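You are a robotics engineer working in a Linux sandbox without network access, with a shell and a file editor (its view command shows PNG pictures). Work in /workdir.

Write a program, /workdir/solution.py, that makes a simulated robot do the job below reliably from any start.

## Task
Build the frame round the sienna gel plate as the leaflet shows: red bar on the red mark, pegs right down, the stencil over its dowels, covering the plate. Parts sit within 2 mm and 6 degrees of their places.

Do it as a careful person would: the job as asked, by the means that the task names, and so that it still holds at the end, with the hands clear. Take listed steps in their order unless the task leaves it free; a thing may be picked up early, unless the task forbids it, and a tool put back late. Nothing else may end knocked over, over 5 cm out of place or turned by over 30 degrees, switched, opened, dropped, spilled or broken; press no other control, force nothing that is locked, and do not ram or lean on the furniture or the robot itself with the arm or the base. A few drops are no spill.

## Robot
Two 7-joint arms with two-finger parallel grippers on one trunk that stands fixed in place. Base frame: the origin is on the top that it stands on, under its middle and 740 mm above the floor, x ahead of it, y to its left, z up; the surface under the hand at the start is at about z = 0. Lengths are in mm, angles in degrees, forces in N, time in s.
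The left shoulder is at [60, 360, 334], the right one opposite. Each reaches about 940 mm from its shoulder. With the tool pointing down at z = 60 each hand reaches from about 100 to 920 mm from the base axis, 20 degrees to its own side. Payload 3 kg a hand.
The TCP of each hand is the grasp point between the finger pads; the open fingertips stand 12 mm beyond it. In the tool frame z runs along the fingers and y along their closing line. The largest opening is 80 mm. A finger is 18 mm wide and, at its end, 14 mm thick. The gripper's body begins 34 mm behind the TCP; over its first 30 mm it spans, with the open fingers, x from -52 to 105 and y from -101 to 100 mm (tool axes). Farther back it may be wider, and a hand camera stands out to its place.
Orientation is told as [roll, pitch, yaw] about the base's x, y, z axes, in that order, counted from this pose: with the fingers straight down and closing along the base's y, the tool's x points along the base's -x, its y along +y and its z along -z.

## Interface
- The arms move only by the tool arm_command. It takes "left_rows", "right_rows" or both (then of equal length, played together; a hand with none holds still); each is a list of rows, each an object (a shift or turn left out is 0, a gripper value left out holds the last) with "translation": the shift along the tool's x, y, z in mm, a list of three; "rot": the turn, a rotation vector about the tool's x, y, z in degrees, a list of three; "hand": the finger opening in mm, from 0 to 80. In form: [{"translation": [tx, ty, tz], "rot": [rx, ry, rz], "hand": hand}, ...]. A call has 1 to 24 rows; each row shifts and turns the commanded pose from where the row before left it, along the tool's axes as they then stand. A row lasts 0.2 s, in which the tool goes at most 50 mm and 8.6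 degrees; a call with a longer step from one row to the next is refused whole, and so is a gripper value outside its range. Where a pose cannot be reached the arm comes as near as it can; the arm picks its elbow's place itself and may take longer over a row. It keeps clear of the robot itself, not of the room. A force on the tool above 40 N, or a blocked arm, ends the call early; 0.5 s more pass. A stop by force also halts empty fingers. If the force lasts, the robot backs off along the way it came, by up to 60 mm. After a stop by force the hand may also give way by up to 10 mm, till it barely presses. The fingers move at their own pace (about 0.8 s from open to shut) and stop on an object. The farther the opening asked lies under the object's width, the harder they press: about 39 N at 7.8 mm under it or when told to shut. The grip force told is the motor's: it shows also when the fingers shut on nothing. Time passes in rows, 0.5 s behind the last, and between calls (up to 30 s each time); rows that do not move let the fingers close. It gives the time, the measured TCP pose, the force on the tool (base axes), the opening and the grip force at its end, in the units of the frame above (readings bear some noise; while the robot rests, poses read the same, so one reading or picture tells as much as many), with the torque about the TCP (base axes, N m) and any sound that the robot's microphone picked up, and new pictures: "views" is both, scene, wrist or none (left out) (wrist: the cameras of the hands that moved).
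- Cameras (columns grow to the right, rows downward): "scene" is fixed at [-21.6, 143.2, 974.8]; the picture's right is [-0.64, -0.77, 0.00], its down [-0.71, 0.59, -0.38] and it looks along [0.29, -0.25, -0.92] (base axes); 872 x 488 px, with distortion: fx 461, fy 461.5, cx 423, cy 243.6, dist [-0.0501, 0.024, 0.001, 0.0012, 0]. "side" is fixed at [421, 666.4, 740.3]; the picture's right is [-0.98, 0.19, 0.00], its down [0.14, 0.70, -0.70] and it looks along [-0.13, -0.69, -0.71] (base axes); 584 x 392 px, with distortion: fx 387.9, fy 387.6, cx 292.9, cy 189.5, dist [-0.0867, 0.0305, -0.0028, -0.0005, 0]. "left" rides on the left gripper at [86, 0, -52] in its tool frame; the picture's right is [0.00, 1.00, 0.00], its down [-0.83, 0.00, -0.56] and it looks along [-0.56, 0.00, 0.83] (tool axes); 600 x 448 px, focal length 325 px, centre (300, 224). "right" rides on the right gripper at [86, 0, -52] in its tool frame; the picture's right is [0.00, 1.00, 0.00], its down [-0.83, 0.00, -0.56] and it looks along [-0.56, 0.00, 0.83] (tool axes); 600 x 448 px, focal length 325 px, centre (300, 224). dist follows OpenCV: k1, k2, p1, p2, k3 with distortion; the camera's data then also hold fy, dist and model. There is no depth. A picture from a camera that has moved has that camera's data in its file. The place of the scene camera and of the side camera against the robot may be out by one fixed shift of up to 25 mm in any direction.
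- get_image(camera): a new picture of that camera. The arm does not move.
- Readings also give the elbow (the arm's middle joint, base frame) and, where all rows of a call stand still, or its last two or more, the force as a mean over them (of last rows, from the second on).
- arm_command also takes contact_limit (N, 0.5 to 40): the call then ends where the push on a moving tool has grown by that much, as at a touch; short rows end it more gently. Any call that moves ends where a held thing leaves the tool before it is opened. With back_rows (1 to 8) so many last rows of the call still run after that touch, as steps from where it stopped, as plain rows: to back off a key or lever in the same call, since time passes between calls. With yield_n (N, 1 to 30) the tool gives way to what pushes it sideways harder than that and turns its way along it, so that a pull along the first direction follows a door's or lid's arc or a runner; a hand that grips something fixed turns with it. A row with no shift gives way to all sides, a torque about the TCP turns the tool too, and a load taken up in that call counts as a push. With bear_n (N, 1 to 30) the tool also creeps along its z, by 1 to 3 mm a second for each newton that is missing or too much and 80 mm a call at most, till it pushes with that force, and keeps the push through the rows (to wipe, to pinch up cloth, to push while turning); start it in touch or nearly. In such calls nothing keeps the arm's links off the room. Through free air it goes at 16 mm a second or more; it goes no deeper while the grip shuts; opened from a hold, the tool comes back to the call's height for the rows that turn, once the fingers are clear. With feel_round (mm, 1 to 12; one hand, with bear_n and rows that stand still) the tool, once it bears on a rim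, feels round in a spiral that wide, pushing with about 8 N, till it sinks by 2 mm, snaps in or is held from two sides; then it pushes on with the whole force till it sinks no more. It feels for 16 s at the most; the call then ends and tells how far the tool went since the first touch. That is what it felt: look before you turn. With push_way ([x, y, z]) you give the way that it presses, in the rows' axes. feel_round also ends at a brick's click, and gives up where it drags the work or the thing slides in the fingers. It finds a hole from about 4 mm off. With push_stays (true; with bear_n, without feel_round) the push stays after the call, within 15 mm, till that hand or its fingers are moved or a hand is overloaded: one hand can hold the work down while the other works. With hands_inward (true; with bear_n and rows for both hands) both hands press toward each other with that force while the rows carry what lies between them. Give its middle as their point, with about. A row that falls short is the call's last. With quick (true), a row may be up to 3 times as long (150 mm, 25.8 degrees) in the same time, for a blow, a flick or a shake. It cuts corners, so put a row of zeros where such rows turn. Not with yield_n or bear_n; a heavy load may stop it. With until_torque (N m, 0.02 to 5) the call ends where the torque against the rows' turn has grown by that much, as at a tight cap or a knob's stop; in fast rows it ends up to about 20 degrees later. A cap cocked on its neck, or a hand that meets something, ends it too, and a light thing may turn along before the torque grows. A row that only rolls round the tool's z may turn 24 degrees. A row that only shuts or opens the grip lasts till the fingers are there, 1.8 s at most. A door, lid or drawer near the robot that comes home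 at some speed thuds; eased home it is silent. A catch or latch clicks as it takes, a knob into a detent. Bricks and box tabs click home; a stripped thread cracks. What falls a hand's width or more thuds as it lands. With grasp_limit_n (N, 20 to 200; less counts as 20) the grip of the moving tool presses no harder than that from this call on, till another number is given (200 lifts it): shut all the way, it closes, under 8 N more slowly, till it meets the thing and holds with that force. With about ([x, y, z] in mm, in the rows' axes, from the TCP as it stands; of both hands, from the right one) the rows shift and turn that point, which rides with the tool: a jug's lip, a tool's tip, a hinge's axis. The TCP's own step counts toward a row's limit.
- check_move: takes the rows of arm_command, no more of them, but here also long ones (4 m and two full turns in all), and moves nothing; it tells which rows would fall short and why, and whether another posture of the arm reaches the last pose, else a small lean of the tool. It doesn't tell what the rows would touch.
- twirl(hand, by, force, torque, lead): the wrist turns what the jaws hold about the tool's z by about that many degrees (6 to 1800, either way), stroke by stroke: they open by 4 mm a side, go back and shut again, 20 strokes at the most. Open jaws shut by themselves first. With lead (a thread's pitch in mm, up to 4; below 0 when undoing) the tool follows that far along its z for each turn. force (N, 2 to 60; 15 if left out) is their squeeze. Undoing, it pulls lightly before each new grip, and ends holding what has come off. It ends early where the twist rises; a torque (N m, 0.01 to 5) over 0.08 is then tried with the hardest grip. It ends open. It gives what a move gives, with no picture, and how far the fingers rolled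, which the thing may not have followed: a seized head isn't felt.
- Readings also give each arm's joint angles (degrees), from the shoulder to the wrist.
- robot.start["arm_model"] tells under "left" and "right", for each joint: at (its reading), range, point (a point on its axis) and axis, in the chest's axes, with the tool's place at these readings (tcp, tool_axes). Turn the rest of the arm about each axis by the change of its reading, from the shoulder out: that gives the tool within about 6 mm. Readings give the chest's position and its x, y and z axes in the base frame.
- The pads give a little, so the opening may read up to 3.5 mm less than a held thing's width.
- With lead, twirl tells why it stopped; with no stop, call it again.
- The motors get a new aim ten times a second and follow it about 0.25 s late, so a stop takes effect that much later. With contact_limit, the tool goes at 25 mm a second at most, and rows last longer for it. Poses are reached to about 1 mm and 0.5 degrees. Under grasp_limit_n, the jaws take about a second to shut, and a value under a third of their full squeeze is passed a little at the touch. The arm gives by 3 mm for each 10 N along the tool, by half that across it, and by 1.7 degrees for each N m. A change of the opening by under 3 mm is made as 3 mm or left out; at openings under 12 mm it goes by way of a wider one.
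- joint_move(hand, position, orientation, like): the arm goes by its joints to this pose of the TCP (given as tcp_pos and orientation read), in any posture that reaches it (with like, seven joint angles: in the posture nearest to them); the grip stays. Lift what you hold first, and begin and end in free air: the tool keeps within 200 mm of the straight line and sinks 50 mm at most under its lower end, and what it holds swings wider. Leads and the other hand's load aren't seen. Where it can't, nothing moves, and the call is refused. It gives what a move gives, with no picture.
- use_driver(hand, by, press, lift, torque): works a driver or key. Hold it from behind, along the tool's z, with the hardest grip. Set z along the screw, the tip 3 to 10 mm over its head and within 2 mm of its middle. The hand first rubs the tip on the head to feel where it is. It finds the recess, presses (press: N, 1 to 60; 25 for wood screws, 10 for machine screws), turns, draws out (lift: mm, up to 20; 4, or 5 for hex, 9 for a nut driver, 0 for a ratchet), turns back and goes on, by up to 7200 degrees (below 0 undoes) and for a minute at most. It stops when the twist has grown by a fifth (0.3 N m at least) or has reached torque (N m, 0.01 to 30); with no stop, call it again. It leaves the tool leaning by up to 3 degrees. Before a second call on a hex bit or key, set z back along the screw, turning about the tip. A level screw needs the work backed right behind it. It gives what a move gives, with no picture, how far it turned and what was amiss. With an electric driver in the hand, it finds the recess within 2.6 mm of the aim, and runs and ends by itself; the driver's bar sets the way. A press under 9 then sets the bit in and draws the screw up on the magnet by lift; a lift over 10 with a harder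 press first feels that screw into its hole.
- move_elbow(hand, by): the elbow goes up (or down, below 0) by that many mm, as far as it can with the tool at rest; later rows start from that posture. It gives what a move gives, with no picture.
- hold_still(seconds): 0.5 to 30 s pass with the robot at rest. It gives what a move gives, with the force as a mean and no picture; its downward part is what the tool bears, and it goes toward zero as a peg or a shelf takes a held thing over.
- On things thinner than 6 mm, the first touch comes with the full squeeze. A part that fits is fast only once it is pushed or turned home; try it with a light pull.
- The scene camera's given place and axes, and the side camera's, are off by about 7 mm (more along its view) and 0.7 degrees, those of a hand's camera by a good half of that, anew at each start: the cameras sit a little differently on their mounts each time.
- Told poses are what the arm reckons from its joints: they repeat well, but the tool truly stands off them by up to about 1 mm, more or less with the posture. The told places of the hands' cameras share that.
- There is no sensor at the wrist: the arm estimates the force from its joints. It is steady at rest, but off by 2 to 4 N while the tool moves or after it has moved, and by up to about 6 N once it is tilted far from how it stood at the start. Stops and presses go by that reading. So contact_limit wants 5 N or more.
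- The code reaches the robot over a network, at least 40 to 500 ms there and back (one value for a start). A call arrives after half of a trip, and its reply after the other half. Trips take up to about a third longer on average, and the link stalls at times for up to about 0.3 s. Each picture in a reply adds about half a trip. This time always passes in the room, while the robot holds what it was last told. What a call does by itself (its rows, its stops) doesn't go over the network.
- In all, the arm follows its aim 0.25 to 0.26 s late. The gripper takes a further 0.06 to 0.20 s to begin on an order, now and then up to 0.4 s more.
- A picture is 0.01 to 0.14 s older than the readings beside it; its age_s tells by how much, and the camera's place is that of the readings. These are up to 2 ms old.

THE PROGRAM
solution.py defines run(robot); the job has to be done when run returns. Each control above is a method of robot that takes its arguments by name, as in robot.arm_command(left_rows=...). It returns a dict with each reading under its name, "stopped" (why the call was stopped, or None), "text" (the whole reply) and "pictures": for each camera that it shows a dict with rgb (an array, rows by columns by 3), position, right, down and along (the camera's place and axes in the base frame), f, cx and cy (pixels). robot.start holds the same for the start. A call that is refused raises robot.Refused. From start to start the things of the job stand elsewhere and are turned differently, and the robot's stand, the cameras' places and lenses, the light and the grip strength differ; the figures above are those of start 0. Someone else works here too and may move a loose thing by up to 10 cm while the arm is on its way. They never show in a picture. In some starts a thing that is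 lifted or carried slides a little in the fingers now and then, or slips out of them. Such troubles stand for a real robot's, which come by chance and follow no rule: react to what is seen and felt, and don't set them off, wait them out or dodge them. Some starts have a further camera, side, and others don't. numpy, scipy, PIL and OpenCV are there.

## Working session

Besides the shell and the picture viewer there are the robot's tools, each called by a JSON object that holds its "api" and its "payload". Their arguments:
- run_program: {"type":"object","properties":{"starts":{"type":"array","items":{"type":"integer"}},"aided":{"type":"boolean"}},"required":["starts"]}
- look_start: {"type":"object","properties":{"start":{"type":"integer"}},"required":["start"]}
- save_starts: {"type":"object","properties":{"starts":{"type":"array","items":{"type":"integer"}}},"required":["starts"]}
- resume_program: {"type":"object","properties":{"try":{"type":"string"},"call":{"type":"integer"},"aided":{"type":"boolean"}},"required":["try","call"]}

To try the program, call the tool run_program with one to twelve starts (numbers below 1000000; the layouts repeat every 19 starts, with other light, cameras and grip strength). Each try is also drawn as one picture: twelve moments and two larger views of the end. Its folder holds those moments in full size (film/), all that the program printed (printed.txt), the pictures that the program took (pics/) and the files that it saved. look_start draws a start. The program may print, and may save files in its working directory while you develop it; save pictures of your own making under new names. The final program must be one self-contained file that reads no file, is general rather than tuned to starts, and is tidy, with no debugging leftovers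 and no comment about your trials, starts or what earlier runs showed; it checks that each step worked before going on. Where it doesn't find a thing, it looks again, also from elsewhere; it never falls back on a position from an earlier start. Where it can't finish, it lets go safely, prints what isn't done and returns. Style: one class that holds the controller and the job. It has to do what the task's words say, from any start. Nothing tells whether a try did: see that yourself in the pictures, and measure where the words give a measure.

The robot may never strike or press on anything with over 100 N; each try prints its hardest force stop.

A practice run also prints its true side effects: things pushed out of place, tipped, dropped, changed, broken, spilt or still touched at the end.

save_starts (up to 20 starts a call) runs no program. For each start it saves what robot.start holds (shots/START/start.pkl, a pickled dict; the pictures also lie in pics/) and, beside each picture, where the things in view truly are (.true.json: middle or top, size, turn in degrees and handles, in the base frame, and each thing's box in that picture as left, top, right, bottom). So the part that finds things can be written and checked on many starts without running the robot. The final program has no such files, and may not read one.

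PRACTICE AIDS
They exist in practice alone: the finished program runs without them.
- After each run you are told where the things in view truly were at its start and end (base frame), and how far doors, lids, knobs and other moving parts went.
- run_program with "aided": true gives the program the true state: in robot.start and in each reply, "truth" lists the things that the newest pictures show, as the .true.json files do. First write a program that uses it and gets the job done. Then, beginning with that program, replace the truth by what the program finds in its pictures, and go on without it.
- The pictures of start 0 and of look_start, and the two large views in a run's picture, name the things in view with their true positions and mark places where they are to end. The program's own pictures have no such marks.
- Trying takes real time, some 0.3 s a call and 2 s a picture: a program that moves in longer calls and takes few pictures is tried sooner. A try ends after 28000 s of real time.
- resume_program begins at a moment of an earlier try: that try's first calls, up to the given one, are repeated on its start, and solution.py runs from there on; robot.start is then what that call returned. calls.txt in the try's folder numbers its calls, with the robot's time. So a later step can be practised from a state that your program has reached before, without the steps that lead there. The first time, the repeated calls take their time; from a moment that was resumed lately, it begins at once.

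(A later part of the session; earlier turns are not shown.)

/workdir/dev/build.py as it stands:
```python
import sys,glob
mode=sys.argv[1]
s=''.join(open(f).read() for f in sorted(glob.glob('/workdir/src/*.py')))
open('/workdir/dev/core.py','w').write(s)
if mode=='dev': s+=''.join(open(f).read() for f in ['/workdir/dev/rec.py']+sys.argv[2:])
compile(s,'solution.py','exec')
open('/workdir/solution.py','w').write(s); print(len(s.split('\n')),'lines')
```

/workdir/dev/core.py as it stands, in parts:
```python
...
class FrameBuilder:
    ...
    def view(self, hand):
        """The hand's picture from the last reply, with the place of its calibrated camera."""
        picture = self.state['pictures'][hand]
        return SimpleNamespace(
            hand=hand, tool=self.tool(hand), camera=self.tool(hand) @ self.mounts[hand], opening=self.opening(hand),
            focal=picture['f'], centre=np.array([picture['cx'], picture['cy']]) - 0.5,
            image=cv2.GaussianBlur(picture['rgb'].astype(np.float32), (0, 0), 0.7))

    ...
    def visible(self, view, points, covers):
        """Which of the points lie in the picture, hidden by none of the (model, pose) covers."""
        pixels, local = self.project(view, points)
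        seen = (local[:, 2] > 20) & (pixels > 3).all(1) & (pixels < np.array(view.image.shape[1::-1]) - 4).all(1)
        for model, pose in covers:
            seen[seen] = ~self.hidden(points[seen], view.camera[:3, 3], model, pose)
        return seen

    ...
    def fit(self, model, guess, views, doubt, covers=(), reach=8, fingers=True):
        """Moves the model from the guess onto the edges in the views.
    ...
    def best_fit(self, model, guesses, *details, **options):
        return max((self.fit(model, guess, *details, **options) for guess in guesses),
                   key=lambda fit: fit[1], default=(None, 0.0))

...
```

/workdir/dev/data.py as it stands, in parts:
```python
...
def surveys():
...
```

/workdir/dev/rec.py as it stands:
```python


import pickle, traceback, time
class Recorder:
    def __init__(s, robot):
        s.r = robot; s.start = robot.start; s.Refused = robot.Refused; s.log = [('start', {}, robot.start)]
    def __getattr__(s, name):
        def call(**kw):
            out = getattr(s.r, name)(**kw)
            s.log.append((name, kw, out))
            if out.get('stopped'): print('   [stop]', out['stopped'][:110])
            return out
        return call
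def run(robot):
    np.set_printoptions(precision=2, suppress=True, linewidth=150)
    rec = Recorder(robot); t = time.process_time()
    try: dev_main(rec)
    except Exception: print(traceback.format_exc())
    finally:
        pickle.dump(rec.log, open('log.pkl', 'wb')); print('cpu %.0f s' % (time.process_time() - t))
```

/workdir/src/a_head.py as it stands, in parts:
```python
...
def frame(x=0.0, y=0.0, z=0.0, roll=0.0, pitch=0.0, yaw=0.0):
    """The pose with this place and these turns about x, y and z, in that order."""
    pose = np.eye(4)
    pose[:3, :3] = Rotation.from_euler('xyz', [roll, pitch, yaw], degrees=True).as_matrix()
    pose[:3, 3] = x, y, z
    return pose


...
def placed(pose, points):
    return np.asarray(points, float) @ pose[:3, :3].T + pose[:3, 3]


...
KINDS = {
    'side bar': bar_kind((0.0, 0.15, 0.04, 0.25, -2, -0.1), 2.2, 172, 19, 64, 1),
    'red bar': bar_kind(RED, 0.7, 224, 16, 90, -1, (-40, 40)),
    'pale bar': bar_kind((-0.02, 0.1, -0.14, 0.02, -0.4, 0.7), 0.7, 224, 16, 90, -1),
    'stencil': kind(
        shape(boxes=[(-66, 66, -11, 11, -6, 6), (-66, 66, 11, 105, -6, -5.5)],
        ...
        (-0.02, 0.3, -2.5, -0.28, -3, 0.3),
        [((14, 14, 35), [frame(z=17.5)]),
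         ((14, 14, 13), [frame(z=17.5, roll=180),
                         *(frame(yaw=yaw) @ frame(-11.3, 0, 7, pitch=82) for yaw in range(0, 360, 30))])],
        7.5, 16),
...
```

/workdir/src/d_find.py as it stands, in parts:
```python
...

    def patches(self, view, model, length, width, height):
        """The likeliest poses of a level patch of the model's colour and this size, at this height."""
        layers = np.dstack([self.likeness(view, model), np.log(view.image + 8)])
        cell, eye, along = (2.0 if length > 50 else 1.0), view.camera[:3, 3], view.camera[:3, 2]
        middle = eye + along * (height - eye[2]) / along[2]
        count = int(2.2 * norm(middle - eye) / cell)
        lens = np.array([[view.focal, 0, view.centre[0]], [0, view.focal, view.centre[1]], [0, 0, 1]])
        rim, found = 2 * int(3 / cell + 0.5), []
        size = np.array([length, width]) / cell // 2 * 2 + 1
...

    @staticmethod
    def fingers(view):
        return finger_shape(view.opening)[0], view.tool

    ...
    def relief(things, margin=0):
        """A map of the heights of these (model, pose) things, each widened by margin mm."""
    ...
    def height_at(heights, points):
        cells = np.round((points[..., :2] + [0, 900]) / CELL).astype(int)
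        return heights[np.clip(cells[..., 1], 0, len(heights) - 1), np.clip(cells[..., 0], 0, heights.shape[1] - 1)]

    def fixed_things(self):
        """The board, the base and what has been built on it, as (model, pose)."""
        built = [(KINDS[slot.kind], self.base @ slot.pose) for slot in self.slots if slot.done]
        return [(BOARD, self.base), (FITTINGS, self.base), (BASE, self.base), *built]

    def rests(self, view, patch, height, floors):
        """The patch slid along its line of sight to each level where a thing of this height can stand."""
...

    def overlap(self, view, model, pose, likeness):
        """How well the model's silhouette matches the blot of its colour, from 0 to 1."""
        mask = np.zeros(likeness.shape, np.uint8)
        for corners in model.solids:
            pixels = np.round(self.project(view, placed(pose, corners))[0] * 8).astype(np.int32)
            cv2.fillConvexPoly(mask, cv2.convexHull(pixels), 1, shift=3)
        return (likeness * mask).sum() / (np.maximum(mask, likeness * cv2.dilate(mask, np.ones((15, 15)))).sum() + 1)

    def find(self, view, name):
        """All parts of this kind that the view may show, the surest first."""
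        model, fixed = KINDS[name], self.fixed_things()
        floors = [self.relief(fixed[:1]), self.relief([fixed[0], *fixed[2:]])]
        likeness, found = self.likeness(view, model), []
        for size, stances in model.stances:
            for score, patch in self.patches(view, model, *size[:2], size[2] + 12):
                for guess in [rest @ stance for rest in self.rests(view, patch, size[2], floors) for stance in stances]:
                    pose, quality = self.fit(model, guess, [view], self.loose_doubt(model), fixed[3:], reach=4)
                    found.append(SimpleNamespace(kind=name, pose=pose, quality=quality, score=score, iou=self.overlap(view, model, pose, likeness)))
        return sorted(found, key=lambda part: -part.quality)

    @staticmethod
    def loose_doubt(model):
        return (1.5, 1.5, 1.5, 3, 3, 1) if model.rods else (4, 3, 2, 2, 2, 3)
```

```bash
cd /workdir && python - <<'E'
p='/workdir/src/a_head.py'; s=open(p).read()
s=s.replace('''        [((14, 14, 35), [frame(z=17.5)]),
         ((14, 14, 13), [frame(z=17.5, roll=180),
                         *(frame(yaw=yaw) @ frame(-11.3, 0, 7, pitch=82) for yaw in range(0, 360, 30))])],''','''        [((15, 15, 35), [frame(z=17.5)]), ((15, 15, 12), [frame(z=17.5, roll=180)]),
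         ((35, 11, 9), [frame(z=7, pitch=82, yaw=yaw) for yaw in (0, 180)])],''')
open(p,'w').write(s)
p='/workdir/src/d_find.py'; s=open(p).read()
i=s.index("    def patches(self"); j=s.index("    @staticmethod\n    def fingers")
s=s[:i]+'''    def patches(self, view, likeness, length, width, height):
        """Level patches of this size, at this height, that stand out in the likeness: (match, pose)."""
        layers = np.dstack([likeness, np.log(view.image + 8)])
        cell, eye, along = (2.0 if length > 50 else 1.0), view.camera[:3, 3], view.camera[:3, 2]
        middle = eye + along * (height - eye[2]) / along[2]
        count = int(2.2 * norm(middle - eye) / cell)
        lens = np.array([[view.focal, 0, view.centre[0]], [0, view.focal, view.centre[1]], [0, 0, 1]])
        inner, rim, outer = (tuple(int((size + margin) / cell) // 2 * 2 + 1 for size in (length, width))
                             for margin in (0, 4, 24))
        found = []
        for yaw in np.arange(0, 180, 400 / length) if length > width else [0]:
            plane = frame(*middle, yaw=yaw) @ frame(-count * cell / 2, -count * cell / 2)
            mapping = lens @ (inv(view.camera) @ plane)[:3, [0, 1, 3]] @ np.diag([cell, cell, 1])
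            flat = cv2.warpPerspective(layers, mapping, (count, count), flags=cv2.WARP_INVERSE_MAP | cv2.INTER_LINEAR,
                                       borderMode=cv2.BORDER_REPLICATE)
            inside, near, far = (cv2.boxFilter(flat[..., 0], -1, box, normalize=False) for box in (inner, rim, outer))
            match = inside / (np.prod(inner) + far - near)
            across_x, across_y = (cv2.transform(np.abs(cv2.Sobel(flat, -1, *way)), np.array([[0, 1, 1, 1]]))
                                  for way in ((1, 0), (0, 1)))
            edge = cv2.blur((across_y - across_x) / (across_y + across_x + 0.6), (inner[0], 1))
            score = match * (1 + np.roll(edge, inner[1] // 2, 0) + np.roll(edge, -(inner[1] // 2), 0))
            for row, column in np.argwhere((score == cv2.dilate(score, np.ones((9, 9)))) & (match > 0.3)):
                found.append((score[row, column], match[row, column], plane, column * cell, row * cell))
        best = []
        for _, match, plane, *place in sorted(found, key=lambda peak: -peak[0])[:200]:
            pose = plane @ frame(*place)
            if len(best) < 7 and all(norm(pose[:2, 3] - other[:2, 3]) > max(10, length / 5) for _, other in best):
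                best.append((float(match), pose))
        return best

'''+s[j:]
i=s.index("    def overlap(self"); j=s.index("    @staticmethod\n    def loose_doubt")
s=s[:i]+'''    def find(self, view, name):
        """What in the view may be a part of this kind, the surest first."""
        model, fixed = KINDS[name], self.fixed_things()
        floors = [self.relief(fixed[:1]), self.relief([fixed[0], *fixed[2:]])]
        likeness, found = self.likeness(view, model), []
        for size, stances in model.stances:
            for match, patch in self.patches(view, likeness, *size[:2], size[2] + 12):
                for guess in [rest @ stance for rest in self.rests(view, patch, size[2], floors) for stance in stances]:
                    pose, quality = self.fit(model, guess, [view], self.loose_doubt(model), fixed[3:], reach=4)
                    shown = self.visible(view, placed(pose, model.points), [self.fingers(view)]).mean()
                    found.append(SimpleNamespace(kind=name, pose=pose, merit=quality * match * shown, quality=quality, match=match, shown=shown))
        return sorted(found, key=lambda part: -part.merit)

'''+s[j:]
open(p,'w').write(s)
E
python dev/build.py dev && cat > dev/t_find2.py <<'E'
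from data import *
from multiprocessing import Pool
cv2.setNumThreads(1)
def job(part):
  res=[]
  for n,(s,b,B,V,parts) in enumerate(surveys()):
    if n%2!=part: continue
    for k in KINDS:
      for i in (3,4,6):
        for p in b.find(V[i],k):
            m=[j for j,(k2,P) in enumerate(parts) if k2==k and norm(P[:3,3]-p.pose[:3,3])<6 and (abs(P[:3,2]@p.pose[:3,2]) if k=='dowel' else P[:3,2]@p.pose[:3,2])>.97]
            near=[j for j,(k2,P) in enumerate(parts) if k2==k and norm(P[:3,3]-p.pose[:3,3])<(40 if k in('peg','dowel') else 100)]
            res.append((k,s,i,m[0] if m else -1,near[0] if near else -1,round(p.merit,2),round(p.quality,2),round(p.match,2),round(float(p.shown),2),tuple(int(x) for x in p.pose[:3,3]-[0,B[1,3],0]),round(float(p.pose[2,2]),1)))
  return res
pickle.dump(sum(Pool(2).map(job,[0,1]),[]),open('/tmp/res.pkl','wb'))
E
cat > dev/t_show.py <<'E'
import pickle,numpy as np
R=pickle.load(open('/tmp/res.pkl','rb'))
for k in dict.fromkeys(r[0] for r in R):
    A=[r for r in R if r[0]==k]
    best={}
    for r in A:
        if r[3]>=0 and r[5]>best.get((r[1],r[3]),(0,)*6)[5]: best[r[1],r[3]]=r
    T=sorted(best.values(),key=lambda r:r[5]); F=sorted([r for r in A if r[4]<0],key=lambda r:-r[5])
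    N=sorted([(round(r[5]-best[r[1],r[4]][5],2),)+r[1:3]+r[5:] for r in A if r[3]<0 and (r[1],r[4]) in best],key=lambda r:-r[0])
    print(k,len(T),'med',T[len(T)//2][5]); print('  worstT',[r[1:3]+r[5:] for r in T[:3]]); print('  bestF',[r[1:3]+r[5:] for r in F[:3]]); print('  near',N[:3])
E
cd dev && export OMP_NUM_THREADS=1 OPENBLAS_NUM_THREADS=1 && time python t_find2.py && python t_show.py
```

```text
467 lines
side bar 34 med 0.64
  worstT [(27, 3, np.float64(0.13), 0.43, 0.5, 0.61, (380, 161, 21), 1.0), (26, 3, np.float64(0.34), 0.81, 0.61, 0.69, (370, 166, 20), 1.0), (20, 4, np.float64(0.38), 0.45, 0.83, 1.0, (384, -179, 21), 1.0)]
  bestF [(31, 4, np.float64(0.19), 0.59, 0.32, 1.0, (384, -374, 10), 0.2), (27, 4, np.float64(0.13), 0.36, 0.37, 1.0, (199, -189, 11), -0.0), (27, 4, np.float64(0.12), 0.32, 0.37, 1.0, (199, -189, 10), 0.0)]
  near [(np.float64(0.16), 27, 6, np.float64(0.29), 0.4, 0.73, 1.0, (380, 168, 21), 1.0), (np.float64(0.15), 27, 6, np.float64(0.28), 0.4, 0.73, 0.97, (377, 166, 20), -1.0), (np.float64(0.15), 27, 6, np.float64(0.28), 0.38, 0.73, 1.0, (380, 167, 20), 0.0)]
red bar 17 med 0.8
  worstT [(29, 4, np.float64(0.65), 0.77, 0.88, 0.98, (419, -308, 19), 1.0), (26, 4, np.float64(0.71), 0.83, 0.86, 1.0, (385, -294, 20), 1.0), (37, 4, np.float64(0.75), 0.84, 0.92, 0.97, (431, -334, 20), 1.0)]
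  bestF [(19, 3, np.float64(0.26), 0.51, 0.52, 1.0, (380, -6, 35), -0.2), (35, 3, np.float64(0.26), 0.5, 0.52, 1.0, (379, -7, 35), -0.1), (20, 3, np.float64(0.25), 0.46, 0.53, 1.0, (382, -4, 22), 0.2)]
  near [(np.float64(-0.1), 26, 4, np.float64(0.61), 0.71, 0.86, 1.0, (385, -294, 20), -1.0), (np.float64(-0.1), 26, 4, np.float64(0.61), 0.7, 0.86, 1.0, (385, -292, 20), -0.0), (np.float64(-0.13), 23, 4, np.float64(0.66), 0.78, 0.85, 1.0, (420, -325, 20), -1.0)]
pale bar 17 med 0.71
  worstT [(26, 4, np.float64(0.63), 0.78, 0.81, 1.0, (384, -234, 20), 1.0), (23, 4, np.float64(0.66), 0.85, 0.78, 1.0, (384, -233, 19), 1.0), (37, 4, np.float64(0.66), 0.81, 0.82, 1.0, (385, -234, 21), 1.0)]
  bestF [(27, 3, np.float64(0.29), 0.38, 0.78, 0.98, (406, -8, 23), 1.0), (30, 3, np.float64(0.28), 0.38, 0.78, 0.94, (404, -5, 32), 1.0), (28, 3, np.float64(0.27), 0.37, 0.79, 0.93, (403, -6, 33), 1.0)]
  near [(np.float64(-0.08), 26, 4, np.float64(0.55), 0.68, 0.81, 1.0, (385, -236, 22), -0.1), (np.float64(-0.11), 37, 4, np.float64(0.55), 0.68, 0.82, 1.0, (386, -236, 22), -0.1), (np.float64(-0.11), 37, 4, np.float64(0.55), 0.67, 0.82, 1.0, (385, -234, 23), -1.0)]
stencil 17 med 0.77
  worstT [(31, 6, np.float64(0.42), 0.79, 0.72, 0.73, (423, 399, 10), 1.0), (22, 6, np.float64(0.67), 0.8, 0.83, 1.0, (457, 320, 19), 1.0), (33, 6, np.float64(0.73), 0.91, 0.91, 0.88, (438, 306, 17), 1.0)]
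  bestF [(23, 3, np.float64(0.07), 0.47, 0.37, 0.39, (489, 111, 17), 1.0), (28, 6, np.float64(0.07), 0.38, 0.34, 0.54, (419, 151, 21), 0.9), (21, 4, np.float64(0.06), 0.31, 0.3, 0.61, (424, -137, 20), 1.0)]
  near [(np.float64(-0.14), 31, 6, np.float64(0.28), 0.53, 0.72, 0.73, (425, 401, 2), 1.0), (np.float64(-0.21), 31, 6, np.float64(0.21), 0.46, 0.72, 0.65, (425, 398, 9), 1.0), (np.float64(-0.24), 31, 6, np.float64(0.18), 0.38, 0.72, 0.67, (424, 398, 6), 1.0)]
peg 68 med 0.49
  worstT [(29, 4, np.float64(0.37), 0.42, 0.9, 1.0, (245, -275, 29), 1.0), (24, 4, np.float64(0.4), 0.44, 0.92, 1.0, (247, -325, 29), 1.0), (26, 4, np.float64(0.4), 0.43, 0.95, 1.0, (245, -274, 29), 1.0)]
  bestF [(21, 4, np.float64(0.22), 0.45, 0.49, 1.0, (342, -466, 17), -1.0), (22, 4, np.float64(0.22), 0.44, 0.5, 1.0, (341, -466, 17), -1.0), (24, 4, np.float64(0.21), 0.41, 0.52, 1.0, (342, -467, 17), -1.0)]
  near [(np.float64(0.15), 26, 4, np.float64(0.55), 0.57, 0.96, 1.0, (240, -274, 29), -1.0), (np.float64(0.15), 30, 4, np.float64(0.55), 0.58, 0.96, 1.0, (240, -273, 29), -1.0), (np.float64(0.14), 23, 4, np.float64(0.57), 0.61, 0.94, 1.0, (239, -327, 29), -1.0)]
dowel 34 med 0.5
  worstT [(30, 6, np.float64(0.26), 0.51, 0.52, 1.0, (233, 284, 29), 1.0), (28, 6, np.float64(0.27), 0.3, 0.9, 1.0, (288, 289, 30), 1.0), (21, 6, np.float64(0.31), 0.35, 0.87, 1.0, (288, 295, 30), 1.0)]
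  bestF [(27, 6, np.float64(0.34), 0.56, 0.6, 1.0, (341, 65, 30), 0.0), (28, 6, np.float64(0.31), 0.51, 0.61, 1.0, (342, 68, 29), 0.0), (33, 4, np.float64(0.31), 0.52, 0.6, 1.0, (321, -67, 28), -0.0)]
  near [(np.float64(-0.02), 22, 3, np.float64(0.69), 0.77, 0.89, 1.0, (200, 153, 18), 1.0), (np.float64(-0.04), 22, 6, np.float64(0.67), 0.71, 0.93, 1.0, (201, 139, 18), 1.0), (np.float64(-0.1), 28, 3, np.float64(0.53), 0.66, 0.8, 1.0, (200, 157, 29), 1.0)]
real	1m44.640s
user	3m10.344s
sys	0m5.985s
```

```bash
cd /workdir && python - <<'E'
p='/workdir/src/d_find.py'; s=open(p).read()
i=s.index("    def find(self"); j=s.index("    @staticmethod\n    def loose_doubt")
s=s[:i]+'''    def find(self, view, name):
        """What in the view may be a part of this kind, the surest first."""
        model, fixed = KINDS[name], self.fixed_things()
        floors = [self.relief(fixed[:1]), self.relief([fixed[0], *fixed[2:]])]
        likeness, found = self.likeness(view, model), []
        for size, stances in model.stances:
            for match, patch in self.patches(view, likeness, *size[:2], size[2] + 12):
                for guess in [rest @ stance for rest in self.rests(view, patch, size[2], floors) for stance in stances]:
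                    pose, quality = self.fit_loose(model, guess, view)
                    points = placed(pose, model.points)
                    shown = self.visible(view, points, [self.fingers(view)]).mean()
                    sunk = (points[:, 2] < self.height_at(floors[1], points) - 5).mean()
                    merit = quality * match * shown * (sunk < 0.08) * (1 if pose[2, 2] > 0.9 else 0.8)
                    found.append(SimpleNamespace(kind=name, pose=pose, merit=merit, quality=quality, match=match, shown=shown))
        return sorted(found, key=lambda part: -part.merit)

    def fit_loose(self, model, guess, view):
        covers = [self.fixed_things()[1], *self.fixed_things()[3:]]
        if model.rods:
            return self.fit(model, guess, [view], (2, 2, 2, 2, 2, 1), covers, reach=4)
        return self.best_fit(model, [guess @ frame(y=y) for y in (-3, 3)], [view], (4, 3, 2, 2, 2, 3), covers, reach=5)
'''
open(p,'w').write(s)
E
sed -i 's/round(p.merit,2)/round(float(p.merit),2)/' dev/t_find2.py; python dev/build.py dev; cd dev && export OMP_NUM_THREADS=1 OPENBLAS_NUM_THREADS=1 && time python t_find2.py && python t_show.py
```

```text
472 lines
side bar 34 med 0.66
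  worstT [(26, 6, 0.48, 0.89, 0.7, 0.77, (368, 165, 21), 1.0), (19, 6, 0.53, 0.87, 0.77, 0.79, (384, 175, 21), 1.0), (35, 4, 0.53, 0.89, 0.67, 0.89, (383, -174, 21), 1.0)]
  bestF [(31, 4, 0.15, 0.59, 0.32, 1.0, (384, -373, 13), 0.2), (30, 4, 0.13, 0.34, 0.38, 1.0, (373, -376, 10), 1.0), (31, 4, 0.1, 0.4, 0.32, 1.0, (383, -374, 9), -1.0)]
  near [(-0.19, 22, 6, 0.36, 0.65, 0.76, 0.9, (384, 175, 24), 0.0), (-0.19, 35, 4, 0.34, 0.69, 0.67, 0.92, (383, -176, 24), 0.0), (-0.2, 19, 4, 0.34, 0.66, 0.73, 0.88, (384, -175, 23), 0.0)]
red bar 17 med 0.8
  worstT [(29, 4, 0.66, 0.77, 0.88, 0.98, (419, -308, 19), 1.0), (26, 4, 0.71, 0.83, 0.86, 1.0, (385, -294, 20), 1.0), (37, 4, 0.74, 0.83, 0.92, 0.97, (431, -334, 20), 1.0)]
  bestF [(30, 3, 0.21, 0.49, 0.53, 1.0, (381, -4, 30), -0.2), (33, 3, 0.21, 0.48, 0.53, 1.0, (380, 0, 32), 0.1), (19, 3, 0.2, 0.49, 0.52, 1.0, (381, -5, 30), -0.2)]
  near [(-0.22, 26, 4, 0.49, 0.71, 0.86, 1.0, (385, -294, 21), -1.0), (-0.22, 26, 4, 0.49, 0.71, 0.86, 1.0, (385, -292, 18), -0.0), (-0.26, 23, 4, 0.53, 0.78, 0.85, 1.0, (420, -325, 20), -1.0)]
pale bar 17 med 0.71
  worstT [(26, 4, 0.63, 0.78, 0.81, 1.0, (384, -234, 20), 1.0), (23, 4, 0.66, 0.85, 0.78, 1.0, (384, -233, 19), 1.0), (37, 4, 0.66, 0.81, 0.82, 1.0, (385, -234, 21), 1.0)]
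  bestF [(27, 3, 0.29, 0.38, 0.78, 0.98, (403, -5, 32), 1.0), (31, 3, 0.28, 0.37, 0.78, 0.95, (404, -4, 32), 1.0), (28, 3, 0.28, 0.38, 0.79, 0.94, (403, -4, 33), 1.0)]
  near [(-0.19, 26, 4, 0.44, 0.68, 0.81, 1.0, (385, -236, 20), -0.1), (-0.21, 37, 4, 0.45, 0.68, 0.82, 1.0, (385, -236, 19), -0.1), (-0.22, 37, 4, 0.44, 0.67, 0.82, 1.0, (385, -234, 23), -1.0)]
stencil 17 med 0.77
  worstT [(31, 6, 0.42, 0.79, 0.72, 0.73, (423, 399, 10), 1.0), (22, 6, 0.67, 0.8, 0.83, 1.0, (458, 320, 19), 1.0), (33, 6, 0.73, 0.91, 0.91, 0.88, (438, 306, 17), 1.0)]
  bestF [(21, 4, 0.07, 0.38, 0.3, 0.6, (428, -137, 21), 1.0), (21, 4, 0.07, 0.36, 0.3, 0.6, (426, -138, 21), 1.0), (27, 4, 0.07, 0.38, 0.3, 0.63, (446, -137, 18), 1.0)]
  near [(-0.2, 31, 6, 0.22, 0.48, 0.72, 0.64, (424, 400, 6), 1.0), (-0.2, 31, 6, 0.22, 0.47, 0.72, 0.64, (424, 398, 9), 1.0), (-0.25, 28, 6, 0.5, 0.55, 0.98, 0.92, (429, 264, 22), 1.0)]
peg 68 med 0.49
  worstT [(25, 4, 0.39, 0.43, 0.91, 1.0, (245, -225, 29), 1.0), (29, 4, 0.39, 0.43, 0.92, 1.0, (244, -225, 29), 1.0), (29, 4, 0.39, 0.43, 0.9, 1.0, (245, -275, 30), 1.0)]
  bestF [(37, 4, 0.17, 0.39, 0.45, 1.0, (340, -453, 17), 1.0), (22, 4, 0.17, 0.42, 0.5, 1.0, (341, -466, 18), -1.0), (19, 4, 0.16, 0.39, 0.51, 1.0, (343, -467, 17), -1.0)]
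  near [(-0.02, 29, 4, 0.37, 0.48, 0.95, 1.0, (242, -271, 29), -1.0), (-0.03, 30, 4, 0.37, 0.48, 0.96, 1.0, (242, -270, 29), -1.0), (-0.06, 34, 4, 0.37, 0.49, 0.94, 1.0, (240, -271, 29), -1.0)]
dowel 32 med 0.52
  worstT [(30, 6, 0.26, 0.51, 0.52, 1.0, (234, 284, 29), 1.0), (21, 6, 0.31, 0.36, 0.87, 1.0, (288, 295, 30), 1.0), (23, 6, 0.32, 0.38, 0.84, 1.0, (258, 293, 30), 1.0)]
  bestF [(25, 4, 0.24, 0.38, 0.63, 1.0, (328, -457, 18), 1.0), (37, 4, 0.21, 0.34, 0.61, 1.0, (328, -456, 18), 1.0), (24, 4, 0.21, 0.37, 0.58, 1.0, (327, -457, 18), 1.0)]
  near [(-0.1, 28, 3, 0.53, 0.67, 0.8, 1.0, (200, 157, 29), 1.0), (-0.1, 28, 6, 0.53, 0.58, 0.91, 1.0, (200, 169, 29), 1.0), (-0.47, 31, 3, 0.07, 0.29, 0.3, 1.0, (285, 226, 17), -0.0)]
real	2m19.934s
user	4m16.911s
sys	0m6.045s
```

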